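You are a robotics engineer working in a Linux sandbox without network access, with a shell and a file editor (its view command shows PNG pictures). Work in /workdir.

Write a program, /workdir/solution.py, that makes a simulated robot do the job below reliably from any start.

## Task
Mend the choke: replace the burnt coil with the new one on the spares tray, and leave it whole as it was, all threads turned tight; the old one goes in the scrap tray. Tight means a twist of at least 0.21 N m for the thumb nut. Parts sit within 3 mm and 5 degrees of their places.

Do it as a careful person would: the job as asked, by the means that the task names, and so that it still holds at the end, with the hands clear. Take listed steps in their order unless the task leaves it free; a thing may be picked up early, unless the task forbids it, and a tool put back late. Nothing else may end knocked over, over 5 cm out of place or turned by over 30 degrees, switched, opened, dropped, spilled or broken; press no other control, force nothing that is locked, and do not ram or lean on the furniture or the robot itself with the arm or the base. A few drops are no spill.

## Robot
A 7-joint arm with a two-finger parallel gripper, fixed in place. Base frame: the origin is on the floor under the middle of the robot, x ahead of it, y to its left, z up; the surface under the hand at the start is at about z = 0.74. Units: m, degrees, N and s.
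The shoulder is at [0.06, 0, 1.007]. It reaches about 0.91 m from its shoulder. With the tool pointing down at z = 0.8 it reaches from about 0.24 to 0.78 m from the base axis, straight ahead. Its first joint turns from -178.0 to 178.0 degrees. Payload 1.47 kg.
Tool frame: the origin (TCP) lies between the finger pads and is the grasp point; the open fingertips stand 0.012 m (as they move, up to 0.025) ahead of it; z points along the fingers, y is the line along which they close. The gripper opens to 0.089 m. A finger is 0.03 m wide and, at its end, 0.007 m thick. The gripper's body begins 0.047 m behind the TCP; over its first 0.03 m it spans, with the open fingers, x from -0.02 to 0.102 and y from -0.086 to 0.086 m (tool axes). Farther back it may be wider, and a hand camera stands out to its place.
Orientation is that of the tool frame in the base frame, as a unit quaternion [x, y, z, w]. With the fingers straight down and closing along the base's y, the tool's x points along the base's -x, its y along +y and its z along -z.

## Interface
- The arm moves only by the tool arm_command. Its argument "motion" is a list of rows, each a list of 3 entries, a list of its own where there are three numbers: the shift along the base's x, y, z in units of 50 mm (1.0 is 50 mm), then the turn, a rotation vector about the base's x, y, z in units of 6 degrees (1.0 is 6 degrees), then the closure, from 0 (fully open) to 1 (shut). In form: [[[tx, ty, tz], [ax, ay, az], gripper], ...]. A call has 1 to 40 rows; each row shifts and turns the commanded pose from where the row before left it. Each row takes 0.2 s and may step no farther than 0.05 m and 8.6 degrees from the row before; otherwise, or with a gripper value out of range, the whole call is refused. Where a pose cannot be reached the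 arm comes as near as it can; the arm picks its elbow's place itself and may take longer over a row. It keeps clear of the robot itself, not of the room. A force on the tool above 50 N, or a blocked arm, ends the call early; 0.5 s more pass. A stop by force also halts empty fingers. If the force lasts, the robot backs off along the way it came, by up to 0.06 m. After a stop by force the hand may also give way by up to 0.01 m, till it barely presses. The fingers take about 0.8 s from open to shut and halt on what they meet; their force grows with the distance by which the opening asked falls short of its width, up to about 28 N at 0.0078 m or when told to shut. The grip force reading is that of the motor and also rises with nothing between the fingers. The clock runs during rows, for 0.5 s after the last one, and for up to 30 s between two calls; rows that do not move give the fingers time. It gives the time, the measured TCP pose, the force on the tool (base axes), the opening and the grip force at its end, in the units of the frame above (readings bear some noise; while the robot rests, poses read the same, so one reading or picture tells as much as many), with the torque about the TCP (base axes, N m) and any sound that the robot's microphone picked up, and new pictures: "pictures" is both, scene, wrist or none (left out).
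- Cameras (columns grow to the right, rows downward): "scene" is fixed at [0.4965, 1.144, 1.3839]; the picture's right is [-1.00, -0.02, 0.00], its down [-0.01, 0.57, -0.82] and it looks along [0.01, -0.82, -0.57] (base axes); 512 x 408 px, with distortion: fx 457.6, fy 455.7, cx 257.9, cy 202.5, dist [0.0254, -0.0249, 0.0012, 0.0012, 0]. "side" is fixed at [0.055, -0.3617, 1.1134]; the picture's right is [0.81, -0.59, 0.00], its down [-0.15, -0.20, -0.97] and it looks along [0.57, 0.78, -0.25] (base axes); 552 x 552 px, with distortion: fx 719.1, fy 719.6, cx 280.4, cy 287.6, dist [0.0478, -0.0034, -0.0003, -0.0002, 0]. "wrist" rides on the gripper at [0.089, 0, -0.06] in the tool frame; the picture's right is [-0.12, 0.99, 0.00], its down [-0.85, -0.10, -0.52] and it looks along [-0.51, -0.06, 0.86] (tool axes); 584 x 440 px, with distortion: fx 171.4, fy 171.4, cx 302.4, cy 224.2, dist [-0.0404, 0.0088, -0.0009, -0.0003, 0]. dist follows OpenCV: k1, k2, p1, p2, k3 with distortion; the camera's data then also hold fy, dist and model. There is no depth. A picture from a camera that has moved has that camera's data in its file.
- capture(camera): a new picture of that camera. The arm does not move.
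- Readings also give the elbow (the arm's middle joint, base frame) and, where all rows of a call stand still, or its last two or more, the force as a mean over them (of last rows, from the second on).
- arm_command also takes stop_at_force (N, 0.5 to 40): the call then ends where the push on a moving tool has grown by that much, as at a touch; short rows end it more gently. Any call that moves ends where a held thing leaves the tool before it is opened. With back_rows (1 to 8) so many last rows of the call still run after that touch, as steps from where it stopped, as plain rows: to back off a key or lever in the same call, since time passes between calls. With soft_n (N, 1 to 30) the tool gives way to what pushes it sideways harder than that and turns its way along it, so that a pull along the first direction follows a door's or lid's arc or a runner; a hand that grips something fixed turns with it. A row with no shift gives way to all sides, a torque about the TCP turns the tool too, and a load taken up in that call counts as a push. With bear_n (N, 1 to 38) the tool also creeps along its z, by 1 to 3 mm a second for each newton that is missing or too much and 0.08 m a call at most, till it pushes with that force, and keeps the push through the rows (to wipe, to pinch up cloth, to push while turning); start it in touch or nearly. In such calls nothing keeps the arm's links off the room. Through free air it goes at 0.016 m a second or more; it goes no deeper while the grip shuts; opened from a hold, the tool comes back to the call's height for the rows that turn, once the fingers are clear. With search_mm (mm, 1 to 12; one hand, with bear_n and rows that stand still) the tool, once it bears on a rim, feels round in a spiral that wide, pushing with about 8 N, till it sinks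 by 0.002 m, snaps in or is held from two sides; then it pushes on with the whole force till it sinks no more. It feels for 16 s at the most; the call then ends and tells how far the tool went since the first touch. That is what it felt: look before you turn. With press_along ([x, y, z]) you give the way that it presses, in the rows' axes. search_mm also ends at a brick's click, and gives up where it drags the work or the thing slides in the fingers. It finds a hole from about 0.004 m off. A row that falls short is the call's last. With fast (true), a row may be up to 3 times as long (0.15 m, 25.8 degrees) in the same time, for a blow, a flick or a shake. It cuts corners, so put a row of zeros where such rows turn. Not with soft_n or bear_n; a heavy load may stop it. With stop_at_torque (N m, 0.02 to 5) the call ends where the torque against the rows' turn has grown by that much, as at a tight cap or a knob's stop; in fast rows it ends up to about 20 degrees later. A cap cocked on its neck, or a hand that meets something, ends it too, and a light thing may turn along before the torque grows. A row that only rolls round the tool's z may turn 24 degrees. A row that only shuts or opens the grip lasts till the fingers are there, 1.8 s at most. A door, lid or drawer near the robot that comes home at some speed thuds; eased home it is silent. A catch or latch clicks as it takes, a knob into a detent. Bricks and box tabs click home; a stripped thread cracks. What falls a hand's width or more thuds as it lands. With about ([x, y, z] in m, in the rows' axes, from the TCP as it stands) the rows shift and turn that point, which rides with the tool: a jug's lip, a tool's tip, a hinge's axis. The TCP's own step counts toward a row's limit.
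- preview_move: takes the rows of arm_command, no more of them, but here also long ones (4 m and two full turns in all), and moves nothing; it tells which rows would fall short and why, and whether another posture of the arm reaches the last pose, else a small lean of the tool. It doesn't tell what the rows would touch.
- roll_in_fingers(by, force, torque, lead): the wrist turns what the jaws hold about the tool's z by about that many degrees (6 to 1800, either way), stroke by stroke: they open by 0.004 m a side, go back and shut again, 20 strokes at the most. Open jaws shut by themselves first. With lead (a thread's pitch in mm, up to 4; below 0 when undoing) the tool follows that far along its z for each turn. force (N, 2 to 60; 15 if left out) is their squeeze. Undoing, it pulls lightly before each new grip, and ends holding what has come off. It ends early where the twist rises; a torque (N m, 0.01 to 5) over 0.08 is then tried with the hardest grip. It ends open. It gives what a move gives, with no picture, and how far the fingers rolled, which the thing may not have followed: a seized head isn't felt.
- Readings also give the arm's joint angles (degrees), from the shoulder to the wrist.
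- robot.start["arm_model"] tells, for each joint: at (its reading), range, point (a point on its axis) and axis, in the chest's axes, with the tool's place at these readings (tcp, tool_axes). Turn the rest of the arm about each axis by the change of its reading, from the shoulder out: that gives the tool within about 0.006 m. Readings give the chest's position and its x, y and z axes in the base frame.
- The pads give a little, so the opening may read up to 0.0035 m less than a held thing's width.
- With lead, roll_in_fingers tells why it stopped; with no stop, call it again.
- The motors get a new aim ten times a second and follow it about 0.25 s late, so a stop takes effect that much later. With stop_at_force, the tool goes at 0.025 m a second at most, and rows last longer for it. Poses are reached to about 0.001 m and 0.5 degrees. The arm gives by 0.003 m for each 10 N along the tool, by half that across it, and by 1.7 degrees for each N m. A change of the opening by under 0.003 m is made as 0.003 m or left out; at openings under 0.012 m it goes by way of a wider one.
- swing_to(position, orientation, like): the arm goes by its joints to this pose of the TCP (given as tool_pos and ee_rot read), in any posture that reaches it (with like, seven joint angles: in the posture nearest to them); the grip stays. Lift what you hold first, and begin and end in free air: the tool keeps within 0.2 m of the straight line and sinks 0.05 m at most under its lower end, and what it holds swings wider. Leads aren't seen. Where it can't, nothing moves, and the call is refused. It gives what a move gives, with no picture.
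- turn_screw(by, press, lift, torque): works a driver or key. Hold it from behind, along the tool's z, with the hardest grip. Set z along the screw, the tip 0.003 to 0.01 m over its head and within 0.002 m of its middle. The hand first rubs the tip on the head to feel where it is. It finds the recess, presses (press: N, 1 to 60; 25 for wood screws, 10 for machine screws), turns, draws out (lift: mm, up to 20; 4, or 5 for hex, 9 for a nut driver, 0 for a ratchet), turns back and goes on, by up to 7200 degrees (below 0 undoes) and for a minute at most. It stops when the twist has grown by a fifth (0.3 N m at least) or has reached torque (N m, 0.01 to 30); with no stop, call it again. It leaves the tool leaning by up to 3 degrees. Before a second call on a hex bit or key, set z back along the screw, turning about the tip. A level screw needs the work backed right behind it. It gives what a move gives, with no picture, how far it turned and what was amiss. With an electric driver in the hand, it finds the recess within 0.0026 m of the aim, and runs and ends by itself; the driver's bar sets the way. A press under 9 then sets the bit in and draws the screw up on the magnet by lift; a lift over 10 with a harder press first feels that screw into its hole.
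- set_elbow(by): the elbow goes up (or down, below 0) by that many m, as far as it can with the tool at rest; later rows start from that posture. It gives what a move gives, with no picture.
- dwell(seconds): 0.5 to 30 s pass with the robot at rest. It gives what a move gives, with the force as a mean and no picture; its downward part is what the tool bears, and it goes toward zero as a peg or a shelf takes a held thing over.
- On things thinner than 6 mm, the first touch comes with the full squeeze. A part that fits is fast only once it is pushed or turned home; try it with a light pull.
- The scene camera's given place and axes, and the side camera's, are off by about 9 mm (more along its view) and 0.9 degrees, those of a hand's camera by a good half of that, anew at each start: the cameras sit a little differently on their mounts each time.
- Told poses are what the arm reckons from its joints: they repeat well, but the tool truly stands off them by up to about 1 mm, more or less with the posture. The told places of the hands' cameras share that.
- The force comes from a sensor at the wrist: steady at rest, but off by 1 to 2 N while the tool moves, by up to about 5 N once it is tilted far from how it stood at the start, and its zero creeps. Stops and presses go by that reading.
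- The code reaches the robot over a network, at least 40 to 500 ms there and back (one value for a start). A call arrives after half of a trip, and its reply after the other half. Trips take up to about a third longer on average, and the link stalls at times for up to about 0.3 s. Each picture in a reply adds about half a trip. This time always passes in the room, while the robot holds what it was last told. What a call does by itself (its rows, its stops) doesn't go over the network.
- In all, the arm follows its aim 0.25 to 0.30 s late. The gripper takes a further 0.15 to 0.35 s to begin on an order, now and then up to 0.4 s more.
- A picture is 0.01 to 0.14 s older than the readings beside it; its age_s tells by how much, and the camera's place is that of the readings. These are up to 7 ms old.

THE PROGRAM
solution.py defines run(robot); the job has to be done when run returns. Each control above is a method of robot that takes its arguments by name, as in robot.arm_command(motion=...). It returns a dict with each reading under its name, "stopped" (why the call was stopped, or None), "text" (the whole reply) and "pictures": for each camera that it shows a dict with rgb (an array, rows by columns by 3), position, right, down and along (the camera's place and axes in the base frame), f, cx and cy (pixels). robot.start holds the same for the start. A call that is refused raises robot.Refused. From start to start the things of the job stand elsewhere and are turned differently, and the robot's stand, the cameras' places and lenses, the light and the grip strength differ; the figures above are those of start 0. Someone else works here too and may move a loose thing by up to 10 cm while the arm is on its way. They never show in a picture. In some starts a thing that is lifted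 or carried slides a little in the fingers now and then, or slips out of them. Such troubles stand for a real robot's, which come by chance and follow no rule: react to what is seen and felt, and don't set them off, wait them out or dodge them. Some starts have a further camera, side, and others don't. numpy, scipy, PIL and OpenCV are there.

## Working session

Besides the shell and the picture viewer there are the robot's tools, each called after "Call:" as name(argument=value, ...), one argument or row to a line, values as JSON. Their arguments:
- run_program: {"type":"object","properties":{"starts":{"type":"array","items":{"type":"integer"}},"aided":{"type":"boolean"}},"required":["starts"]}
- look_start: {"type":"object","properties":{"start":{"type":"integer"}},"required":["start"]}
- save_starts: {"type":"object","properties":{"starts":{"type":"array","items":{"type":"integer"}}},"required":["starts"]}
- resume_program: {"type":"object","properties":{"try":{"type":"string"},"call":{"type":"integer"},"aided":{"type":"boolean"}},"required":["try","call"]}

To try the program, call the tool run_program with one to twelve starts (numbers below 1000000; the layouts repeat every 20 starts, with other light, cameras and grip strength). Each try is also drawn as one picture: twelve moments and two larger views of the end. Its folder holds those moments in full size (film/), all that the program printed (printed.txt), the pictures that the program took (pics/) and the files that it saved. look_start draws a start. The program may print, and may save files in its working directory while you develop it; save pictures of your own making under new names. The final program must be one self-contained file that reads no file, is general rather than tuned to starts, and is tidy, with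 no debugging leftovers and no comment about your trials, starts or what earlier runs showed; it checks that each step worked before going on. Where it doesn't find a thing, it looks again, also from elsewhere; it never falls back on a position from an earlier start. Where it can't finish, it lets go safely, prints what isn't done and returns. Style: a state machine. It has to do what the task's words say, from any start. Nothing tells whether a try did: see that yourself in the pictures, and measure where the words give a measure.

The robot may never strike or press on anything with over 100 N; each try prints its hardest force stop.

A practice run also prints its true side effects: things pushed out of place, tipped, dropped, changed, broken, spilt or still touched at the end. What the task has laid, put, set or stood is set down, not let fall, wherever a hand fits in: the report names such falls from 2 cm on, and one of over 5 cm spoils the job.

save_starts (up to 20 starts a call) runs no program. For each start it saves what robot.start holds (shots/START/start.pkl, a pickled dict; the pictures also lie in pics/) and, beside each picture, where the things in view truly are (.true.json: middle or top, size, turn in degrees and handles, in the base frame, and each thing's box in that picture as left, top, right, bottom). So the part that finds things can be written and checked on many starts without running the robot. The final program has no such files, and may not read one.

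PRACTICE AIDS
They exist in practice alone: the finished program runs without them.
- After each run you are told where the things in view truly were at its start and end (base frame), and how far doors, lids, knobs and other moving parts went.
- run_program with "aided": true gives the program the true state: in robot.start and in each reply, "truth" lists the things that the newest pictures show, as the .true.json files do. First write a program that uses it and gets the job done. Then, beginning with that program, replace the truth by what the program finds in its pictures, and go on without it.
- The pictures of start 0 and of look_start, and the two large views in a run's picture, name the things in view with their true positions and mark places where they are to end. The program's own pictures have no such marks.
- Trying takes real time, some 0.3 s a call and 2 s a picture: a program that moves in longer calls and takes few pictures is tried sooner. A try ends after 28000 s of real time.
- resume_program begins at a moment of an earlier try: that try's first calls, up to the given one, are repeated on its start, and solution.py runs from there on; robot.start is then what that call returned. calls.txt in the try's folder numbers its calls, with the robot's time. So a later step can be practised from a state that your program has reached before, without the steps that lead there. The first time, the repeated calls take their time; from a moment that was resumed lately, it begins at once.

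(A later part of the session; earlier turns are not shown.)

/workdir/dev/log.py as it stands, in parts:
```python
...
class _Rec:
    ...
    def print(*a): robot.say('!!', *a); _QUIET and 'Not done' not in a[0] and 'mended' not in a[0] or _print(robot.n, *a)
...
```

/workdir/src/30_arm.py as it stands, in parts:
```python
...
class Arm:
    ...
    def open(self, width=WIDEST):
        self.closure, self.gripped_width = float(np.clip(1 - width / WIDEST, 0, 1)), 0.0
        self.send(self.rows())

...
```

```bash
cd /workdir && cat src/50_skills.py src/60_job.py
```

```text
# ---------------------------------------------------------------- skills

# How far a sighting may differ from what is known: x, y, z (mm), turns (degrees), size (per cent).
UNMEASURED = (6, 6, 0, 0, 0, 8, 10)
MEASURED = (4, 4, 0, 0, 0, 6, 0)
LEVEL = (4, 4, 0, 0, 0, 8, 2)
TUMBLED = (4, 4, 5, 5, 5, 8, 0)

LOOKING_HEIGHT = 0.165

# Where to look from, in turn, for a thing: the hand's extra height, its roll and its advance.
LOOKOUTS = ((0.0, 0, 0.0), (0.09, 0, 0.0), (0.0, 50, 0.0), (0.11, -100, 0.0), (0.11, 100, 0.0),
            (0.11, 0, 0.12), (0.11, -90, 0.15), (0.11, 0, -0.12), (0.11, 90, 0.15))

# Where to feel, in turn, for a leg or a stud: mm ahead and to the left of where it was seen.
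FEELERS = sorted(product(np.arange(-4.5, 5, 1.5), (0, -1.3, 1.3)), key=lambda by: np.hypot(by[0], 2 * by[1]))

PITCH = 1.25 * MM
STROKE = 2 * MAX_ROLL
MAX_STROKES = 15
TIGHT, AIMED_TWIST = 0.21, 0.32
SEATED = 2.5 * MM


class Hand:
    """The things that the robot can do with a part."""

    def __init__(self, arm, bench):
        self.arm, self.bench = arm, bench
        self.held = None   # the part between the fingers
        self.hold = None   # its body in the tool frame

    def load_at(self, pose):
        """The held part's body with the tool at the pose."""
        hold = self.hold
        return replace(hold, position=pose.position + pose.axes @ hold.position, axes=pose.axes @ hold.axes)

    def lowest(self, pose):
        """The least height at which the hand passes the pose; a load goes no higher than it must."""
        bench = self.bench
        if not self.held:
            return bench.height + LOOKING_HEIGHT
        load, obstacles = self.load_at(pose), bench.obstacles(self.held)
        edges, foot = load.to_world(load.shape.edges[:, :3]), load.outline[:, 2].min()
        for level in np.linspace(bench.height + 0.04, bench.choke.outline[:, 2].max() + 0.013, 10):
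            room = [body.distance(edges + (level - foot) * UP).min() for body in obstacles]
            if min(*room, pose.moved(up=level - foot).clearance(self.arm.opening, obstacles)) > 0.02:
                break
        return pose.position[2] + level - foot

    def go_over(self, pose):
        self.arm.travel(pose, self.lowest)

    # Looking

    def look_over(self, pose, rise=0.0, roll=0.0, advance=0.0):
        """A picture of what lies at the pose, from where the hand does not hide it."""
        roll = np.clip(pose.roll + roll, -135, 135)
        for tilt in (0, 15, 30, 45):
            lookout = (pose_with_roll(pose.position, roll / 4 if tilt else roll, tilt)
                       .moved(ahead=advance - 0.05 - 0.1 * np.sin(np.radians(tilt)))
                       .raised_to(self.bench.height + LOOKING_HEIGHT + rise))
            if lookout.stretch < MAX_STRETCH + 0.03:
                break
        self.go_over(lookout)
        return self.arm.look()

    def track(self, name, body, *finders):
        """Sights the body where it was last, and goes after it if it has been moved."""
        for find in finders:
            for _ in range(4):
                across = upright_pose(body.position, body.yaw + 90, min(body.shape.symmetry, 180) or 1)
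                views = (self.look_over(across, *lookout) for lookout in LOOKOUTS)
                found = next(filter(None, (find(view, body) for view in views)), None)
                if not found:
                    break
                if length(found.position - body.position) < 0.02:
                    return found
                body = found
        raise Trouble(f"the {name} is not to be found")

    def sight_choke(self, freedom=MEASURED):
        def find(view, choke):
            return locate(view, [choke], 0.02, freedom, 10) or locate(view, [choke], 0.15, freedom)

        self.bench.core = self.track("choke", self.bench.choke, find)

    def sight(self, part):
        """Finds the loose part where it was left, or else however it lies on the bench or the choke."""
        bench = self.bench

        def find_on_bench(view, body):
            view.blockers += bench.blockers(part)
            floor = at_height(body.position, bench.height)
            return (locate(view, [body], 0.02, LEVEL, 10)
                    or locate(view, bench.ways_to_lie(part, floor), 0.3, TUMBLED))

        def find_on_choke(view, _):
            view.blockers += bench.blockers(part)
            ledges = [bench.core.to_world((0, 0, height)) for height in (COIL_SEAT, YOKE_SEAT, NUT_SEAT)]
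            return locate(view, bench.ways_to_lie(part, *ledges), 0.07, TUMBLED)

        part.body = self.track(part.name, part.body, find_on_bench, find_on_choke)

    def sight_closely(self, part):
        """Brings the open hand close over the loose part, sees just how it lies, and gives the grip."""
        arm, bench = self.arm, self.bench
        for _ in range(4):
            heading, tilt, along = bench.grip_on(part)
            over = grip_pose(part.body, heading, max(tilt, 0))
            near = bench.roomiest(part, [(up + ahead, over.moved(up, ahead))
                                         for up in (0.05, 0.09, 0.13) for ahead in (-0.025, 0)], 0.003)
            self.go_over(near)
            arm.open(width_of(part.body) + GAPE)
            arm.approach(near)
            view = arm.look()
            view.blockers += bench.blockers(part)
            place, level = part.body.position, bench.level_under(part, part.body)
            body = (level and locate(view, bench.ways_to_lie(part, at_height(place, level)), 0.015, LEVEL)
                    or locate(view, [part.body, *bench.ways_to_lie(part, place)], 0.015, TUMBLED))
            if not body:
                self.sight(part)
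                continue
            as_expected, part.body = body.shape is part.body.shape, body
            if as_expected:
                skew = wrap(body.yaw - heading, body.shape.symmetry or 1)
                return grip_pose(body, heading + skew * (abs(skew) < 4), tilt, along)
        raise Trouble(f"the {part.name} is not to be made out")

    # Feeling

    def feel_top(self, part, above=0.005, below=0.004):
        """How far above its place the fingertips meet the mounted part's top; None if they don't."""
        arm, seated = self.arm, self.bench.on_leg(part, part.seat)
        opening = width_of(seated) - 0.009
        touch = self.bench.grip_on_leg(part, part.seat)
        touch = touch.raised_to(seated.outline[:, 2].max() + tip_ahead(opening))
        height = touch.position[2]
        self.go_over(touch.moved(up=above + 0.03))
        arm.open(opening)
        arm.tare()
        if arm.ease(height + above, 4.0, 4 * MM) and arm.ease(height - below, 3.0, 0.8 * MM):
            return None
        return arm.position[2] - height

    def check_seat(self, part):
        """Feels whether the part is on its leg, and how far down."""
        excess = self.feel_top(part)
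        part.mounted, part.excess = excess is not None, excess or 0.0

    def is_held_sideways(self):
        """Whether the held part meets resistance both ahead and behind."""
        middle = self.arm.pose
        return all(self.arm.move(middle.moved(ahead=side * 0.004), 0.5 * MM, stop_at_force=2.5)
                   for side in (1, -1))

    # Taking and leaving

    def shut_on(self, part, body):
        self.arm.shut()
        if abs(self.arm.opening - width_of(body)) > 0.0045:
            raise Trouble(f"the fingers did not shut squarely on the {part.name}")

    def grasp(self, part):
        arm, bench = self.arm, self.bench
        if part.mounted:
            self.sight_choke()
            height = part.seat + part.excess / MM
            part.body, grip = bench.on_leg(part, height), bench.grip_on_leg(part, height)
            arm.open(width_of(part.body) + GAPE)
            self.go_over(grip)
        else:
            self.sight(part)
            grip = self.sight_closely(part)
            part.failed_headings.append(grip.heading)
        arm.approach(grip, 0.7 * MM)
        arm.tare()
        self.shut_on(part, part.body)
        self.held, part.failed_headings = part, []
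        self.hold = Body(part.body.shape, (part.body.position - arm.position) @ arm.axes * (1, 0, 1),
                         Pose(arm.position, 0, arm.pose.tilt).axes.T, bench.core.scale)

    def release(self):
        """Lets go of the part where it is, and draws the hand back."""
        arm, part, pose = self.arm, self.held, self.arm.pose
        load = self.load_at(pose)
        posture = load.shape if load.axes[2, 2] > 0.9 else part.postures[0]
        part.body = Body(posture, at_height(load.outline.mean(axis=0), self.bench.height),
                         turn_z(pose.heading), load.scale)
        self.held = None
        arm.open(width_of(load) + 0.009)
        arm.move(replace(pose, position=pose.position - 0.04 * pose.axes[:, 2]), 0.01)

    def draw_off(self, force, step=3 * MM):
        """Pulls the held part off the choke; tells whether it came."""
        part = self.held
        clear = self.bench.grip_on_leg(part, STUD_TOP + 8).position[2]
        part.mounted = not self.arm.ease(max(clear, self.arm.position[2]), force, step)
        return not part.mounted

    def standing_on(self, pose):
        """The pose, shifted so that the held part stands where the TCP was."""
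        outline = self.load_at(pose).outline
        foot = at_height(outline.mean(axis=0), outline[:, 2].min())
        return replace(pose, position=2 * pose.position - foot)

    def set_down(self, pose):
        """Lowers the held part until it stands, lets go of it and sees that it is there."""
        arm, part = self.arm, self.held
        self.go_over(pose)
        arm.move(pose.moved(up=0.012), 5 * MM, stop_at_force=5)
        arm.tare()
        for force in (3.0, 12.0):
            stands = not arm.ease(pose.position[2] - 0.015, force)
            if stands and arm.position[2] < pose.position[2] + 0.015:
                self.release()
                self.sight(part)
                return
        raise Trouble(f"the {part.name} did not come to stand")

    def park(self):
        """Sets the held part on a free spot; one that lies is tipped towards upright on the way."""
        tilt, (more, lean) = self.arm.pose.tilt, self.hold.shape.righting
        tilt = min(tilt + more, MAX_TILT) if tilt + more < MAX_TILT + 17 else tilt
        poses = [(cost + abs(roll) * (1 + more / 20) / 2000,
                  self.standing_on(pose_with_roll(place, roll, tilt, side * lean)))
                 for cost, place in self.bench.free_spots(self.held)
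                 for roll in (0, -40, 40, -80, 80) for side in ((-1, 1) if lean else (0,))]
        self.set_down(self.bench.roomiest(self.held, poses, 0.03))

    def thread_on(self):
        """Lowers the held part over its leg or stud as far as it goes, feeling for it if need be."""
        arm, bench, part = self.arm, self.bench, self.held
        mouth = bench.grip_on_leg(part, part.mouth)
        mouth = self.standing_on(replace(mouth, position=bench.on_leg(part, part.mouth).position))
        bottom = mouth.position[2] - (part.mouth - part.seat + 8) * MM
        start = mouth.moved(up=0.01)
        self.go_over(start)
        for ahead, left in FEELERS:
            arm.approach(start.moved(0, ahead * MM, left * MM), 0.4 * MM)
            arm.tare()
            if arm.ease(bottom):
                break
            sunk = mouth.position[2] - arm.position[2]
            if self.is_held_sideways() if part in bench.nuts else sunk > 0.015:
                part.mounted, part.excess = True, 0.0
                return
            arm.move(arm.pose.raised_to(start.position[2]))
        raise Trouble(f"the {part.name} did not go on")

    # Turning

    def regrip(self, position, roll):
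        """Takes the nut anew with the hand rolled back."""
        arm = self.arm
        arm.open(width_of(self.hold) + 0.011)
        arm.spin(arm.roll - roll)
        arm.move(pose_with_roll(position, roll))
        arm.idle_force, arm.idle_twist = arm.force, arm.twist
        self.shut_on(self.held, self.hold)

    def unscrew(self):
        """Turns the held nut until a light pull takes it off its stud."""
        nut, lead = self.held, PITCH * STROKE / 360
        for _ in range(MAX_STROKES):
            self.regrip(self.bench.grip_on_leg(nut, nut.seat).position + nut.excess * UP, MAX_ROLL)
            self.arm.spin(STROKE, lead)
            nut.excess = min(nut.excess + lead, 0.01)
            if nut.excess > 0.0055 and self.draw_off(4.0, 1.2 * MM):
                return
        raise Trouble("the thumb nut does not come off")

    def screw_down(self):
        """Runs the held nut down its stud until it is tight."""
        nut, lead = self.held, PITCH * STROKE / 360
        for _ in range(MAX_STROKES):
            self.regrip(self.bench.grip_on_leg(nut, nut.seat).position + lead * UP, -MAX_ROLL)
            if self.arm.spin(-STROKE, -lead, 10.0, stop_at_torque=0.15) and self.tighten():
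                return
        raise Trouble("the thumb nut does not get tight")

    def tighten(self):
        """Turns on in small steps and reads the twist at rest; tells whether the nut is tight.

        Two readings have to bear it out. The fingers may slip before the aimed twist is reached.
        """
        arm, twists = self.arm, [0.0, 0.0]
        while len(twists) < 25 and twists[-2] < AIMED_TWIST:
            if arm.roll > MAX_ROLL:
                return False
            arm.send(arm.rows(rotvec=-4 * UP) + arm.rows() * 2)
            twists = sorted(twists + [arm.twist - arm.idle_twist])
        return twists[-2] > 1.15 * TIGHT


# ---------------------------------------------------------------- the job

class State(Enum):
    FIND_CHOKE = auto()
    MEASURE_CHOKE = auto()
    MAP_BENCH = auto()
    REMOVE_NUTS = auto()
    REMOVE_YOKE = auto()
    SCRAP_BURNT_COIL = auto()
    FIT_NEW_COIL = auto()
    FIT_YOKE = auto()
    FIT_NUTS = auto()
    INSPECT = auto()
    DONE = auto()
    RECOVER = auto()
    GIVE_UP = auto()


SWEEPS = ((-35, 0, 25), (55, -65), (-95, 85), (120, -130))
MAX_SETBACKS = 8


class Job:
    """The state machine: each state has a method of its name that gives the next state."""

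    def __init__(self, robot):
        self.robot = robot
        self.arm, self.bench = Arm(robot), Bench()
        self.hand = Hand(self.arm, self.bench)
        self.overviews = []
        self.sweeps = iter(SWEEPS)
        self.direction = bearing(self.arm.position - SHOULDER)
        self.step = State.FIND_CHOKE
        self.setbacks, self.tightened = [], []

    def run(self):
        state = self.step
        while state is not State.DONE:
            if state.value < State.DONE.value:
                self.step = state
            try:
                state = getattr(self, state.name.lower())()
            except (Trouble, self.robot.Refused) as trouble:
                print(f"{self.step.name}: {trouble}")
                self.setbacks.append(self.step)
                state = State.RECOVER if self.setbacks.count(self.step) < MAX_SETBACKS else State.GIVE_UP

    def recover(self):
        """Empties the hand, so that the step can begin anew."""
        arm, bench, hand, part = self.arm, self.bench, self.hand, self.hand.held
        if not part:
            arm.open(arm.opening + 0.01)
        elif part.mounted or not arm.gripped_width:
            at_leg = length((arm.position - bench.on_leg(part, 0).position)[:2]) < 0.05
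            hand.release()
            if at_leg:
                hand.check_seat(part)
        else:
            hand.draw_off(12.0)
            hand.park()
        hand.go_over(arm.pose)
        return self.step

    def give_up(self):
        with suppress(Trouble, self.robot.Refused):
            if self.hand.held:
                self.arm.ease(self.bench.height)
                self.hand.release()
        with suppress(Trouble, self.robot.Refused):
            self.arm.open()
            self.withdraw()
        left = [step.name for step in State if self.step.value <= step.value < State.DONE.value]
        print("Not done: " + ", ".join(left))
        return State.DONE

    def withdraw(self):
        self.arm.travel(pose_with_roll(self.arm.position, 0), lambda _: self.bench.height + 0.3)

    def sweep(self):
        """Adds pictures of the bench, each time from farther to the sides."""
        angles = next(self.sweeps, None)
        if angles is None:
            self.overviews, self.sweeps = [], iter(SWEEPS)
            raise Trouble("not all things of the job are to be seen")
        for angle in angles:
            position = SHOULDER + turn_z(self.direction + angle) @ (0.48, 0, 0.07)
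            self.arm.travel(pose_with_roll(position, 0, 30), lambda _: SHOULDER[2])
            self.overviews.append(self.arm.look())

    def spot_on_bench(self, body, radius, step=0.007):
        while not (found := spot(self.overviews, body, radius, step)):
            self.sweep()
        return found[0]

    def find_choke(self):
        bench, scene = self.bench, self.robot.start["pictures"]["scene"]
        for _, guess in search(View(scene, white_of(scene)), bench.choke, 0.95, 0.006)[:1]:
            self.direction = bearing(guess.position - SHOULDER)
        bench.core = self.spot_on_bench(bench.choke, 0.95)
        return State.MEASURE_CHOKE

    def measure_choke(self):
        """Finds the choke's size, the bench's height and how the camera sits."""
        arm, bench, hand = self.arm, self.bench, self.hand
        arm.open()
        bench.core = Body(CORE, at_height(bench.core.position, ROUGH_BENCH_HEIGHT), bench.core.axes)
        hand.sight_choke(UNMEASURED)
        choke, sightings = bench.choke, []
        for roll, up, ahead, left in ((-60, 0.24, -0.04, 0.06), (-135, 0.175, -0.035, -0.05),
                                      (-45, 0.175, -0.07, 0.0), (-45, 0.175, -0.015, -0.04),
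                                      (45, 0.175, -0.035, 0.05), (135, 0.175, -0.035, 0.0)):
            hand.go_over(pose_with_roll(choke.position, roll).moved(up, ahead, left))
            view = arm.look()
            if seen := locate(view, [choke], 0.02, UNMEASURED, 10):
                sightings.append((view, seen))
        if len(sightings) < 4:
            raise Trouble("the choke was not seen from all sides")
        bench.core, arm.mount = calibrate(sightings)
        excess = hand.feel_top(bench.yoke, 0.022, 0.022)
        if excess is None:
            raise Trouble("the yoke is not felt where it was seen")
        bench.core, arm.mount = calibrate([(view, bench.core) for view, _ in sightings],
                                          bench.core.to_world((0, 0, NUT_SEAT))[2] + excess)
        return State.MAP_BENCH

    def map_bench(self):
        bench = self.bench
        self.hand.go_over(self.arm.pose)
        for view in self.overviews:
            view.mount = self.arm.mount
        bench.scrap_tray = self.spot_on_bench(Body(SCRAP_TRAY, bench.core.position), 0.7)
        bench.spares_tray = self.spot_on_bench(Body(SPARES_TRAY, bench.core.position), 0.6)
        bench.leaflet = self.spot_on_bench(Body(LEAFLET, bench.core.position), 0.6, 0.012)
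        spare = Body(GOOD_COIL[0], bench.spares_tray.to_world((0, 0, TRAY_FLOOR)), scale=bench.core.scale)
        bench.spare.body = replace(self.spot_on_bench(spare, 0.08, 0.004), scale=spare.scale)
        things = [bench.core, bench.scrap_tray, bench.spares_tray, bench.leaflet]
        while not (top := bench_top(self.overviews, things)):
            self.sweep()
        bench.top = top
        return State.REMOVE_NUTS

    def take_off(self, part):
        """Takes the part from the choke, or from where it has fallen."""
        hand = self.hand
        hand.grasp(part)
        if part.mounted and part in self.bench.nuts:
            hand.unscrew()
        elif part.mounted and not hand.draw_off(12.0):
            raise Trouble(f"the {part.name} does not come off")

    def lay_aside(self, part):
        """Handles the part until it stands upright on a free spot."""
        for _ in range(6):
            if self.bench.is_parked(part):
                return
            self.take_off(part)
            self.hand.park()
        raise Trouble(f"the {part.name} does not stand upright")

    def remove_nuts(self):
        for nut in self.bench.nuts:
            self.lay_aside(nut)
        return State.REMOVE_YOKE

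    def remove_yoke(self):
        self.lay_aside(self.bench.yoke)
        return State.SCRAP_BURNT_COIL

    def sight_scrap_tray(self):
        self.bench.scrap_tray = self.hand.track(
            "scrap tray", self.bench.scrap_tray, lambda view, tray: next(iter(spot([view], tray, 0.15)), None))
        return self.bench.scrap_tray

    def scrap_burnt_coil(self):
        bench, hand = self.bench, self.hand
        tray = self.sight_scrap_tray()
        self.take_off(bench.burnt)
        hand.set_down(hand.standing_on(upright_pose(tray.to_world((0, 0, TRAY_FLOOR)), tray.yaw, 90)))
        if not bench.in_tray(bench.burnt.body, self.sight_scrap_tray()):
            raise Trouble("the burnt coil is not in the scrap tray")
        return State.FIT_NEW_COIL

    def take_squarely(self, part):
        """Takes the part, upright and with an upright hand; it is moved first where that needs it."""
        bench, hand = self.bench, self.hand
        for _ in range(6):
            was_loose = not part.mounted
            hand.sight_choke()
            self.take_off(part)
            if was_loose and bench.is_parked(part) and abs(self.arm.pose.tilt) < 2:
                return
            hand.park()
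        raise Trouble(f"the {part.name} is not to be taken squarely")

    def fit(self, part):
        """Puts the part on the choke, turns it tight if it is a nut, and feels that it is home."""
        hand, is_nut = self.hand, part in self.bench.nuts
        if part.mounted and part.excess < SEATED:
            hand.grasp(part)
        else:
            self.take_squarely(part)
            hand.thread_on()
        if is_nut:
            hand.screw_down()
        hand.release()
        hand.check_seat(part)
        if not part.mounted or part.excess > SEATED:
            raise Trouble(f"the {part.name} is not down on its seat")

    def fit_new_coil(self):
        self.fit(self.bench.spare)
        return State.FIT_YOKE

    def fit_yoke(self):
        self.fit(self.bench.yoke)
        return State.FIT_NUTS

    def fit_nuts(self):
        for nut in self.bench.nuts:
            if nut not in self.tightened:
                self.fit(nut)
                self.tightened.append(nut)
        return State.INSPECT

    def inspect(self):
        self.hand.sight_choke()
        self.withdraw()
        print("The choke is mended.")
        return State.DONE


def run(robot):
    Job(robot).run()
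```

```bash
cd /workdir && cat dev/mk.sh dev/quiet.py dev/exercise.py dev/log.py dev/ev.py dev/tr.sh dev/bang.sh; ls runs | tail -14
```

```text
#!/bin/sh
# mk.sh dev|final
cd /workdir
if [ "$1" = final ]; then cat src/*.py > solution.py; else cat src/*.py dev/log.py $2 > solution.py; fi
python3 -c "import ast;ast.parse(open('solution.py').read())" && python3 -c "exec(open('solution.py').read())" && wc -l solution.py
_QUIET = True

# ---- DEV ONLY: lets parts fall, again and again, to practise the recovery
_QUIET = True; _ROUNDS = 12
def _drop(j, part, rng):
    arm, hand, bench = j.arm, j.hand, j.bench
    j.take_squarely(part)
    leg = bench.on_leg(part, 0).position; here = at_height(arm.position, leg[2]); share = rng.uniform(0, .85)
    if length(leg - here) * (1 - share) < .04: share = .5
    hand.go_over(pose_with_roll(here + (leg - here) * share, arm.roll * (1 - share)))
    rv = turn_z(rng.uniform(0, 360)) @ (rng.uniform(10, 35), 0, 0)
    arm.send(arm.rows(.01 * UP, rv)); arm.open(arm.opening + .02); arm.send(arm.rows(.01 * UP, -rv))
    hand.release(); hand.go_over(arm.pose)
def _exercise(j):
    b = j.bench; rng = np.random.default_rng(int(abs(np.sum(j.robot.start['pictures']['wrist']['rgb']))) + _SEED)
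    parts = [b.burnt, b.spare, b.yoke, b.nuts[0], b.nuts[1]]; out = []
    for i in range(_ROUNDS):
        if not parts or j.robot.last['clock'] > _UNTIL: break
        part = parts[i % len(parts)]; dropped = False; fails = 0; t0 = j.robot.last['clock']; n0 = j.robot.n
        while fails < 4:
            if j.robot.last['clock'] - t0 > 600: fails = 4; break
            try:
                if fails: j.recover()
                if not dropped: _drop(j, part, rng); dropped = True; n0 = j.robot.n; t0 = j.robot.last['clock']; print('DROPPED ' + part.name)
                if part is b.burnt: _scrap(j); break
                j.take_squarely(part); j.hand.park(); break
            except (Trouble, j.robot.Refused) as e: print(f'EX: {e}'); fails += 1
        out.append(f"{'burnt' if part is b.burnt else part.name[-4:].strip()}#{n0}:{'LOST' if fails == 4 else fails}/{j.robot.last['clock'] - t0:.0f}s"); print('RESULT ' + out[-1])
        if fails == 4 or part is b.burnt:
            parts.remove(part)
            with suppress(Trouble): j.recover()
    _sys.stdout.write(' '.join(out) + '\n')
    return State.DONE
_scrap = Job.scrap_burnt_coil; _SEED = 0; _UNTIL = 2000
Job.scrap_burnt_coil = _exercise


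# ------------------------------------------------ DEV ONLY
import pickle as _pk, time as _time, traceback as _tb, sys as _sys
np.set_printoptions(precision=4, suppress=True, linewidth=220)
def _plain(b): return None if b is None else (b.position, b.axes, b.scale)
def _name(b):
    if b is None: return None
    for n in ('NUT', 'YOKE', 'GOOD_COIL', 'BURNT_COIL'):
        if b.shape in globals()[n]: return f'{n}[{globals()[n].index(b.shape)}]'
    return 'CHOKE'
class _Rec:
    def __init__(s, robot):
        s._r = robot; s.Refused = robot.Refused; s.start = robot.start; s.n = 0; s.job = None
        s.last = robot.start; s.log = [s.strip(dict(robot.start, tag='start', n=0))]; s.f = open('trace.txt', 'w')
    def strip(s, d):
        d['pictures'] = {c: {k: v for k, v in p.items() if k != 'rgb'} for c, p in d['pictures'].items()}; return d
    def say(s, *a): s.f.write(' '.join(map(str, a)) + '\n'); s.f.flush()
    def where(s):
        f = _sys._getframe(2); names = []
        while f and f.f_code.co_name != 'run':
            if f.f_code.co_name[0] != '<' and f.f_code.co_name != 'send': names.append(f.f_code.co_name)
            f = f.f_back
        return '/'.join(names[::-1])
    def __getattr__(s, name):
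        f = getattr(s._r, name)
        def g(**k):
            o = f(**k); s.n += 1; tag = s.where()
            if 'tool_pos' in o:
                s.last = o
                R = Rotation.from_quat(o['ee_rot']).as_matrix()
                kk = ','.join(f'{a[-6:]}={b}' for a, b in k.items() if a not in ('motion', 'position', 'like', 'orientation'))
                s.say(f"#{s.n} t{o['clock']} {tag} {len(k.get('motion', []))} {kk} p{o['tool_pos']} h{wrap(bearing(R[:, 1]) + 90):.1f} t{np.degrees(np.arcsin(R[2, 0])):.1f},{np.degrees(np.arcsin(R[2, 1])):.1f} j{o['joint angles'][6]:.0f} F{np.round(o.get('mean force', o['wrist_force']),1).tolist()} M{o['moment'][2]} w{o['grip_width']} g{o['gripper_force']:.0f} {str(o['stopped'] or '').replace('the force on the tool changed','FORCE;').split(';')[0][8:70]}".replace(', ', ','), *[f'{a}={o[a]}' for a in o if 'sound' in a or 'heard' in a or 'since' in a or 'short' in a])
            if o.get('pictures'):
                d = {a: s.last[a] for a in ('tool_pos', 'ee_rot', 'grip_width', 'clock', 'joint angles')}
                d.update(o); d['tag'] = tag; d['n'] = s.n; j = s.job
                d.update(mount=j.arm.mount, core=_plain(j.bench.core), parts=[(p.mounted, _plain(p.body)) for p in j.bench.parts],
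                         held=j.hand.held and j.bench.parts.index(j.hand.held), hold=_plain(j.hand.hold), holdname=_name(j.hand.hold), names=[_name(p.body) for p in j.bench.parts],
                         others=[_plain(b) for b in (j.bench.scrap_tray, j.bench.spares_tray, j.bench.leaflet)])
                s.say(f'#{s.n} PICTURE {len(s.log)} {tag}'); s.log.append(s.strip(d))
            return o
        return g
    def save(s): _pk.dump(s.log, open('log.pkl', 'wb'))
_QUIET = False; _JOB = [None]
def _wrap(robot): return robot
def run(robot):
    global locate, calibrate, print
    robot = _Rec(_wrap(robot)); _locate, _calibrate, _print = locate, calibrate, __builtins__['print'] if isinstance(__builtins__, dict) else __builtins__.print
    def print(*a): robot.say('!!', *a); _QUIET and 'Not done' not in a[0] and 'mended' not in a[0] or _print(robot.n, *a)
    def locate(view, bodies, radius, *a, **k):
        t = _time.process_time(); b = _locate(view, bodies, radius, *a, **k); body = bodies[0]
        robot.log[-1].setdefault('found', []).append(([(_name(x), _plain(x)) for x in bodies], radius, a, _name(b), _plain(b)))
        robot.say(f'    locate {_name(b or body)} r{radius}', 'NONE' if b is None else f'{b.position} yaw {b.yaw:.1f} sc {b.scale:.3f} moved {((b.position - body.position) * 1000).round(1)} col {colour_match(view, b)[0]:.2f} edge {edge_support(view, b):.2f}', f'{_time.process_time() - t:.1f}s')
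        return b
    def calibrate(*a):
        b, m = _calibrate(*a); robot.say(f'    calibrate {b.position} yaw {b.yaw:.1f} sc {b.scale:.3f} mount {m.round(2)}'); return b, m
    try:
        robot.job = _JOB[0] = Job(robot); robot.job.run()
    except Exception: _print(_tb.format_exc()[-200:]); robot.say(_tb.format_exc())
    finally: robot.save()
"""ev.py RUN START FROM TO [max]: very compact events"""
import sys,re
run,s,a,b=map(int,sys.argv[1:5]); mx=int(sys.argv[5]) if len(sys.argv)>5 else 14
n=0; out=[]
for l in open(f'/workdir/runs/{run:03d}_start{s}/trace.txt'):
    if l[0]=='#': n=int(l.split()[0][1:])
    if not a<=n<=b: continue
    m=re.match(r'#\d+ \S+ (\S+) .*p\[(.*?)\] h(\S+) t(\S+),(\S+) j(\S+) F(\S+) .* w(\S+) g\S+ ?(.*)',l)
    f=lambda v:','.join(f'{1000*float(x):.0f}' for x in v)
    if m:
        k=m[1].split('/')[-2:]; st='FORCE' in m[9]
        if k in (['shut','open'],['release','open']) or (k[0]=='approach' and st) or (k[0]=='feel_top' and st):
            out.append(f"#{n} {k[0]} {f(m[2].split(','))} h{float(m[3]):.0f} t{float(m[4]):.0f}"+(f' l{float(m[5]):.0f}' if abs(float(m[5]))>3 else '')+(f' F{m[7]}' if st else f' w{f([m[8]])}'))
    m=re.match(r'\s+locate (\S+) r(\S+) \[(.*?)\] yaw (\S+) sc (\S+) .*col (\S+) edge (\S+)',l)
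    if m and m[1]!='CHOKE': out.append(f"#{n} {m[1][0]}{m[1][-2]} r{m[2][1:]} {f(m[3].split())} y{float(m[4]):.0f} {m[6].lstrip('0')}/{m[7].lstrip('0')}")
    if re.match(r'\s+locate \S+ r0.015 NONE',l): out.append(f'#{n} near-NONE')
    if l.startswith('!!'): out.append('!!'+l[3:].strip().replace('the ','')[-30:])
print(f'[{s}]',' | '.join(out[:mx]))
#!/bin/sh
# tr.sh RUN START FROM TO : compact trace by call numbers
awk -v a=$3 -v b=$4 '/^#/{n=substr($1,2)+0} n>=a&&n<=b' /workdir/runs/$(printf %03d $1)_start$2/trace.txt | sed -E 's#([a-z_]+/)+([a-z_]+/[a-z_]+)#\2#; s/_force=/f/; s/in row/r/; s/the tool went since the first touch/went/; s/([^0-9])0\./\1./g' | cut -c1-${5:-165}
#!/bin/sh
# bang.sh RUN [N]: setbacks per start
for d in /workdir/runs/$(printf %03d $1)_start*; do echo "${d##*start}: $(awk '/^#/{n=$1} /^!!/&&!/mended/{print n, $0}' $d/trace.txt | sed 's/!! //; s/the //g; s/a part slipped out of fingers/SLIP/' | cut -c1-56 | head -${2:-5} | tr '\n' '|')"; done
021_start8
021_start9
022_start11
022_start12
022_start13
022_start14
022_start15
022_start16
022_start17
022_start18
022_start19
022_start6
022_start7
022_start8
```

```bash
cd /workdir && ls runs/022_start7; grep -n "stopped on its way" runs/022_start*/trace.txt | cut -c1-220; python3 - <<'E'
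import re,glob
for d in sorted(glob.glob('/workdir/runs/022_start*')):
    out=[]
    for l in open(d+'/trace.txt'):
        m=re.match(r'#(\d+) \S+ (\S+) .* F\[(.*?)\]',l)
        if m:
            F=[float(x) for x in m[3].split(',')]
            n=sum(x*x for x in F)**.5
            if n>18: out.append(f"#{m[1]} {'/'.join(m[2].split('/')[-3:])} {n:.0f}")
    print(d[-7:],out[:6])
E
```

```text
calls.txt
film
film.png
log.pkl
pics
printed.txt
solution.py
trace.txt
start11 []
start12 []
start13 []
start14 []
start15 []
start16 []
start17 []
start18 []
start19 []
_start6 []
_start7 []
_start8 []
```

```bash
cd /workdir && python3 - <<'E'
import re,glob
for s in (16,11,19):
    d=f'/workdir/runs/022_start{s}'
    n=0
    for l in open(d+'/trace.txt'):
        if l[0]=='#': n=l.split()[0]
        m=re.match(r'\s+locate CHOKE r(\S+) \[(.*?)\] yaw (\S+) sc \S+ moved \[(.*?)\]',l)
        if m:
            mv=[float(x) for x in m[4].split()]
            if sum(x*x for x in mv)**.5>4 and int(n[1:])>60: print(s,n,m[1],m[2],m[3],mv)
E
```

```text
16 #597 0.15 0.4968 0.3972 0.7393 10.0 [-52.0, -15.7, 0.0]
11 #477 0.15 0.5618 0.3897 0.738  -105.3 [-11.2, 64.0, 0.0]
19 #830 0.15 0.4326 0.4848 0.7427 71.8 [146.6, -27.9, 0.0]
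19 #832 0.15 0.4548 0.4387 0.7427 -19.3 [22.2, -46.1, 0.0]
```

```bash
cd /workdir && grep -n -i "force\|stop" runs/022_start7/calls.txt | grep -v "stop_at" | head; head -5 runs/022_start7/calls.txt | cut -c1-200; cat runs/022_start7/printed.txt | cut -c1-600; echo; grep -v "FORCE\|locate\|PICTURE" runs/022_start7/trace.txt | awk '{ if (NF>13) print }' | grep -i -E "block|force|50|sound|heard|short" | grep -v "_force=" | head -10 | cut -c1-240
```

```text
1 12.2 s arm_command
2 12.2 s capture
3 15.1 s arm_command
4 15.1 s capture
5 18.2 s arm_command
burnt#229:2/107s yoke#283:LOST/299s nut#445:0/37s coil#516:0/84s nut#590:0/78s nut#783:2/130s coil#884:0/162s nut#1059:1/36s nut#1105:1/106s

#185 t373.6 remove_yoke/lay_aside/park/set_down/go_over/travel/follow 8  p[0.2581,-0.3535,0.8387] h-107.5 t0.3,-0.0 j47 F[-0.1,-0.1,-0.1] M0.01 w0.0 g21 in row 6: the held thing left the tool heard=thud
#245 t489.3 _exercise/scrap_burnt_coil/set_down/go_over/travel/follow 33  p[0.3805,-0.4209,0.9084] h7.3 t-11.5,-0.0 j-61 F[-0.4,0.0,-0.1] M-0.01 w0.0013 g3 in row 9: the held thing left the tool heard=thud
#298 t595.3 _exercise/_drop/take_squarely/park/set_down/go_over/travel/follow 23  p[0.2702,-0.3972,0.8388] h-58.8 t35.8,0.4 j-89 F[-4.5,3.1,4.6] M-0.09 w0.0 g22 in row 12: the force on the tool passed its limit at 50 N (the
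#1008 t1760.6 _exercise/_drop 3  p[0.3643,-0.3184,0.8518] h-44.8 t-16.7,-5.3 j-9 F[0.0,0.0,-0.4] M0.01 w0.0 g23 in row 3: the held thing left the tool heard=thud
```

```bash
cd /workdir && for a in "16 597" "11 477" "19 830"; do set -- $a; grep -n "sight_choke/track/look_over/look" runs/022_start$1/trace.txt | awk -F'#' -v n=$2 '{split($2,a," "); if (a[1]<n) p=a[1]} END{print "prev sight", p}'; python3 dev/ev.py 22 $1 $(($2-70)) $2 24; done
```

```text
prev sight 567
[16] #527 release 448,293,797 h37 t10 w61 | #530 G0 r.02 449,294,739 y37 .88/.93 | #534 G0 r.02 449,294,739 y37 .88/.94 | #538 G0 r.015 449,294,739 y37 .88/.98 | #543 shut 449,294,793 h37 t0 w51 | !! a part slipped out of fingers | #545 release 451,296,833 h37 t0 w60 | #551 G0 r.02 441,291,739 y40 .88/.92 | #555 G0 r.015 441,290,739 y-50 .88/.99 | #558 shut 441,290,793 h40 t0 w52 | #563 release 457,307,853 h40 t-0 w60 | !!DROPPED new coil | #569 G1 r.3 574,256,742 y15 .95/.93 | #571 G1 r.02 574,256,742 y15 .99/.99 | #575 G1 r.015 574,255,739 y15 .95/.86 | #579 shut 577,256,781 h16 t-15 w51 | #590 release 438,303,784 h39 t62 w56 | #595 G0 r.02 446,309,739 y41 .88/.82
prev sight 438
[11] #409 N0 r.02 433,345,738 y43 1.00/1.00 | !!RESULT nut#355:0/100s | #413 N0 r.3 432,345,738 y-0 .93/.96 | #415 N0 r.02 433,346,738 y0 1.00/1.00 | #419 N0 r.015 433,345,738 y0 1.00/.96 | #424 shut 433,346,767 h45 t0 w26 | #433 release 554,185,767 h20 t-0 w35 | #436 N0 r.02 553,185,738 y20 1.00/1.00 | #440 N0 r.02 553,185,738 y20 1.00/1.00 | #444 near-NONE | #444 near-NONE | #446 N2 r.3 566,65,740 y1 1.00/.93 | #448 N2 r.02 565,64,740 y-1 1.00/.82 | #452 N2 r.015 566,64,738 y0 1.00/.84 | #457 shut 570,65,768 h7 t-15 w26 | #468 release 340,369,763 h53 t62 w36 | #473 N0 r.3 342,366,739 y-2 1.00/.99 | #475 N0 r.02 342,366,739 y-2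 1.00/.89
prev sight 795
[19] #764 release 266,494,918 h68 t-0 w38 | !!DROPPED thumb nut | #770 N0 r.3 240,474,739 y-5 1.00/.96 | #772 N0 r.02 241,474,739 y-5 1.00/.96 | #776 N0 r.015 240,474,738 y-5 1.00/.90 | #781 shut 236,470,771 h48 t20 w28 | #790 release 107,526,771 h85 t20 w37 | #793 N0 r.02 108,532,743 y84 1.00/.97 | #797 N0 r.02 107,532,743 y82 1.00/.99 | #802 N2 r.015 107,532,743 y-6 1.00/.89 | #806 N2 r.015 107,532,743 y-0 1.00/.88 | #810 shut 107,536,772 h84 t-15 w27 | #821 release 411,281,768 h39 t62 w37 | #826 N0 r.3 402,279,742 y3 1.00/1.00 | #828 N0 r.02 402,279,742 y3 1.00/1.00
```

```bash
cd /workdir && dev/tr.sh 22 7 283 302 210; grep "^#298" runs/022_start7/trace.txt | cut -c150-400
```

```text
#283 t566.1 travel/follow 2  p[.0735,-.3875,.8979] h-101.3 t.1,.1 j-16 F[-.6,-.1,-.3] M.0 w.068 g0 
#284 t569.5 travel/follow 14  p[.2935,-.3852,.898] h-35.7 t.1,-.1 j-44 F[-.5,-.1,-.2] M.0 w.068 g0 
#285 PICTURE 32 look_over/look
    locate CHOKE r.02 [ .334  -.4139  .7324] yaw 53.9 sc 1.064 moved [.3 .4 . ] col .84 edge .83 .1s
#286 t571.5 travel/follow 6  p[.2101,-.3383,.8975] h-17.6 t.2,.3 j-72 F[-.8,.0,.1] M.0 w.068 g0 
#287 PICTURE 33 look_over/look
    locate YOKE[0] r.02 NONE .1s
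    locate YOKE[0] r.3 [ .2835 -.3729  .7304] yaw 58.4 sc 1.064 moved [ 25.5 -19.3  -2. ] col 1.00 edge .99 2.4s
#288 t575.5 travel/follow 4  p[.2412,-.3474,.8968] h-31.3 t-.3,-.3 j-55 F[-.1,-.2,-.6] M-.01 w.068 g0 
#289 PICTURE 34 look_over/look
    locate YOKE[0] r.02 [ .2834 -.3728  .7304] yaw 58.6 sc 1.060 moved [-.1  .1  . ] col 1.00 edge .95 .1s
#290 t579.2 travel/follow 13  p[.285,-.3641,.8975] h-97.6 t35.2,.2 j7 F[-.1,.5,.3] M.01 w.068 g0 
#291 t580.4 sight_closely/open 1  p[.2851,-.364,.8975] h-97.5 t35.2,.3 j7 F[-.1,.8,.3] M.01 w.0502 g0 
#292 t584.5 approach/move 18 f6 p[.2859,-.3637,.8128] h-97.4 t34.7,-.4 j-2 F[.3,1.2,.6] M.0 w.0502 g0 
#293 PICTURE 35 sight_closely/look
    locate YOKE[0] r.015 [ .2835 -.3734  .7324] yaw 58.4 sc 1.049 moved [ .1 -.6  . ] col .99 edge .96 .9s
#294 t589.0 approach/move 12 f6 p[.2718,-.3855,.7669] h-97.2 t35.1,-.4 j-20 F[.4,.6,.7] M-.02 w.0502 g0 r 12: FORCE
#295 t589.8 approach/move 1 f6 p[.2713,-.3867,.7688] h-97.3 t35.0,.1 j-18 F[.1,.4,.6] M-.01 w.0502 g0 
#296 t590.9 tare/rest 3  p[.2712,-.3866,.7688] h-97.3 t35.0,.1 j-18 F[.1,.8,.4] M-.01 w.0502 g0 
#297 t592.3 shut/open 1  p[.2691,-.387,.7726] h-97.8 t35.2,.3 j-17 F[-.5,2.4,5.3] M-.16 w.03 g28 
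#298 t595.3 travel/follow 23  p[.2702,-.3972,.8388] h-58.8 t35.8,.4 j-89 F[-4.5,3.1,4.6] M-.09 w.0 g22 r 12: the force on the tool passed its limit at 50 N (the
!! EX: a part slipped out of the fingers
#299 t597.6 release/open 1  p[.2709,-.3977,.8403] h-58.8 t35.8,.4 j-88 F[-.1,.6,.2] M-.01 w.037 g0 
#300 t599.0 release/move 4  p[.259,-.3757,.8668] h-58.6 t35.4,.5 j-80 F[.1,.2,.4] M-.02 w.037 g0 
#301 t599.9 travel/follow 2  p[.2705,-.3981,.8978] h-58.6 t35.4,.5 j-68 F[-.2,.4,.1] M.0 w.037 g0 
#302 t602.6 travel/follow 10  p[.2935,-.3842,.8972] h-36.1 t-.1,-.2 j-49 F[-.4,-.1,-.3] M.0 w.037 g0 
09 w0.0 g22 in row 12: the force on the tool passed its limit at 50 N (the
```

```bash
cd /workdir && dev/tr.sh 22 16 579 597 190; echo; dev/tr.sh 22 19 810 832 190
```

```text
#579 t1159.0 shut/open 1  p[.577,.2563,.7813] h15.6 t-15.0,-.3 j11 F[.2,.4,.4] M.03 w.0513 g28 
#580 t1160.5 travel/follow 3  p[.577,.2563,.8703] h15.6 t-15.0,-.3 j11 F[.4,.6,-3.2] M.03 w.0513 g27 
#581 t1164.2 travel/swing 0  p[.4395,.3059,.8705] h38.7 t62.0,.1 j-1 F[.4,.5,-3.2] M-.03 w.0516 g28 
#582 t1165.4 travel/follow 2  p[.4373,.3036,.8181] h38.6 t61.9,.1 j-1 F[.4,.5,-3.4] M-.03 w.0516 g29 
#583 t1167.3 set_down/move 6 f5 p[.4373,.304,.7882] h39.2 t61.9,-.4 j-1 F[.5,.4,-3.4] M.0 w.0516 g28 
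#584 t1168.7 tare/rest 3  p[.4372,.3037,.7882] h39.2 t61.9,-.4 j-1 F[.5,.3,-3.3] M.0 w.0516 g28 
#585 t1170.3 set_down/ease 14 f3.0 p[.4377,.3031,.7843] h39.2 t61.9,-.4 j-1 F[.5,.3,-2.5] M-.04 w.0516 g28 r 4: FORCE
#586 t1171.7 ease/rest 3  p[.4378,.3033,.7844] h39.2 t61.9,-.4 j-1 F[.4,.4,-3.1] M-.04 w.0516 g28 
#587 t1172.6 set_down/ease 1  p[.4378,.3033,.7844] h39.2 t61.9,-.4 j-1 F[.4,.6,-3.2] M-.05 w.0516 g27 
#588 t1173.8 set_down/ease 12 f3.0 p[.4374,.303,.7843] h39.2 t61.9,-.4 j-1 F[.5,.4,-3.0] M-.03 w.0516 g28 r 2: FORCE
#589 t1175.2 ease/rest 3  p[.4375,.3031,.7844] h39.2 t61.9,-.4 j-1 F[.4,.4,-3.3] M-.03 w.0516 g28 
#590 t1176.8 release/open 1  p[.4375,.3031,.7844] h39.2 t61.9,-.4 j-1 F[.4,.3,-.4] M-.02 w.0559 g0 
#591 t1178.4 release/move 4  p[.4107,.2811,.8034] h39.2 t61.9,-.4 j-1 F[.5,.3,.2] M-.01 w.0559 g0 
#592 t1179.9 travel/follow 4  p[.4524,.3139,.9435] h39.1 t61.7,-.3 j1 F[.3,.4,.1] M-.04 w.0559 g0 
#593 t1182.9 travel/swing 0  p[.41,.281,.9447] h39.3 t.2,.1 j-0 F[-.1,.4,.0] M.0 w.0559 g0 
#594 t1184.1 travel/follow 2  p[.4109,.2809,.9037] h39.3 t-.0,.1 j-0 F[.5,.3,.3] M.01 w.0559 g0 
#595 PICTURE 91 look_over/look
    locate GOOD_COIL[0] r.02 [.446  .3091 .7393] yaw 40.7 sc 1.049 moved [-3.1 -3.6  . ] col .88 edge .82 .1s
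#596 t1188.3 travel/follow 15  p[.5729,.3694,.9045] h118.5 t-.3,-.3 j-80 F[.2,.4,.1] M.01 w.0559 g0 
#597 PICTURE 92 look_over/look
    locate CHOKE r.02 NONE .0s
    locate CHOKE r.15 [.4968 .3972 .7393] yaw 10.0 sc 1.028 moved [-52.  -15.7   . ] col .81 edge .88 2.1s

#810 t1485.8 shut/open 1  p[.1073,.5356,.7721] h84.0 t-15.1,.1 j11 F[-.4,-1.0,.7] M.01 w.0267 g25 
#811 t1487.2 travel/follow 3  p[.1075,.5345,.8864] h83.9 t-15.1,-.0 j9 F[-.2,-1.0,.0] M.01 w.0267 g25 
#812 t1491.1 travel/swing 0  p[.4433,.3062,.8862] h38.8 t62.0,.3 j-1 F[-.4,-.9,.1] M.06 w.0267 g25 
#813 t1492.4 travel/follow 3  p[.414,.2837,.8079] h38.2 t62.0,-.2 j-1 F[-.4,-1.0,.2] M.08 w.0267 g25 
#814 t1494.3 set_down/move 6 f5 p[.4104,.281,.7791] h38.9 t61.9,-.3 j-1 F[-.3,-.9,.2] M.06 w.0267 g25 
#815 t1495.6 tare/rest 3  p[.4104,.2809,.7792] h38.9 t61.9,-.3 j-1 F[-.3,-1.0,.2] M.1 w.0267 g25 
#816 t1498.0 set_down/ease 14 f3.0 p[.4108,.2812,.7678] h38.8 t61.9,-.2 j-1 F[-.5,-.9,.9] M.08 w.0267 g25 r 8: FORCE
#817 t1499.3 ease/rest 3  p[.4108,.2812,.7678] h38.8 t61.9,-.2 j-1 F[-.6,-1.0,1.0] M.11 w.0267 g25 
#818 t1500.2 set_down/ease 1  p[.4108,.2812,.7678] h38.8 t61.9,-.2 j-1 F[-.5,-1.1,.8] M.1 w.0267 g25 
#819 t1501.3 set_down/ease 8 f3.0 p[.4106,.2811,.7678] h38.8 t61.9,-.2 j-1 F[-.6,-1.1,1.1] M.07 w.0267 g25 r 2: FORCE
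#820 t1502.7 ease/rest 3  p[.4107,.2811,.7678] h38.8 t61.9,-.2 j-1 F[-.6,-1.2,1.1] M.05 w.0267 g26 
#821 t1504.0 release/open 1  p[.4107,.2811,.7678] h38.8 t61.9,-.2 j-1 F[-.4,-1.0,.8] M.08 w.0372 g0 
#822 t1505.5 release/move 4  p[.3836,.2585,.7872] h38.8 t61.9,-.2 j-1 F[-.4,-.9,.6] M.06 w.0372 g0 
#823 t1507.2 travel/follow 5  p[.4533,.3143,.948] h38.8 t61.9,-.2 j0 F[.3,-.8,.9] M.1 w.0372 g0 
#824 t1510.1 travel/swing 0  p[.3868,.2618,.9483] h38.8 t.2,.1 j-0 F[-.5,-.8,.3] M.01 w.0372 g0 
#825 t1511.2 travel/follow 2  p[.3863,.2619,.9072] h38.8 t-.2,-.2 j-1 F[-.6,-1.0,.8] M.0 w.0372 g0 
#826 PICTURE 125 look_over/look
    locate NUT[0] r.02 NONE .0s
    locate NUT[0] r.3 [.4023 .2794 .7422] yaw 2.6 sc 1.015 moved [-23.3 -13.8  -.5] col 1.00 edge 1.00 1.4s
#827 t1514.1 travel/follow 2  p[.3638,.2474,.9072] h39.3 t-.1,-.1 j-1 F[.0,-1.1,.2] M.0 w.0372 g0 
#828 PICTURE 126 look_over/look
    locate NUT[0] r.02 [.4024 .2794 .7422] yaw 2.6 sc 1.011 moved [.1 .  . ] col 1.00 edge 1.00 .1s
#829 t1517.2 travel/follow 10  p[.2529,.4759,.9077] h47.0 t-.1,.5 j24 F[-.2,-.3,.3] M-.01 w.0372 g0 
#830 PICTURE 127 look_over/look
    locate CHOKE r.02 NONE .0s
    locate CHOKE r.15 [.4326 .4848 .7427] yaw 71.8 sc 1.015 moved [146.6 -27.9   . ] col .74 edge .78 .6s
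#831 t1521.1 travel/follow 11  p[.3846,.501,.9083] h-17.7 t.1,-.1 j76 F[-.8,-.9,1.0] M-.01 w.0372 g0 
#832 PICTURE 128 look_over/look
    locate CHOKE r.02 NONE .1s
    locate CHOKE r.15 [.4548 .4387 .7427] yaw -19.3 sc 1.015 moved [ 22.2 -46.1   . ] col .73 edge .75 1.4s
```

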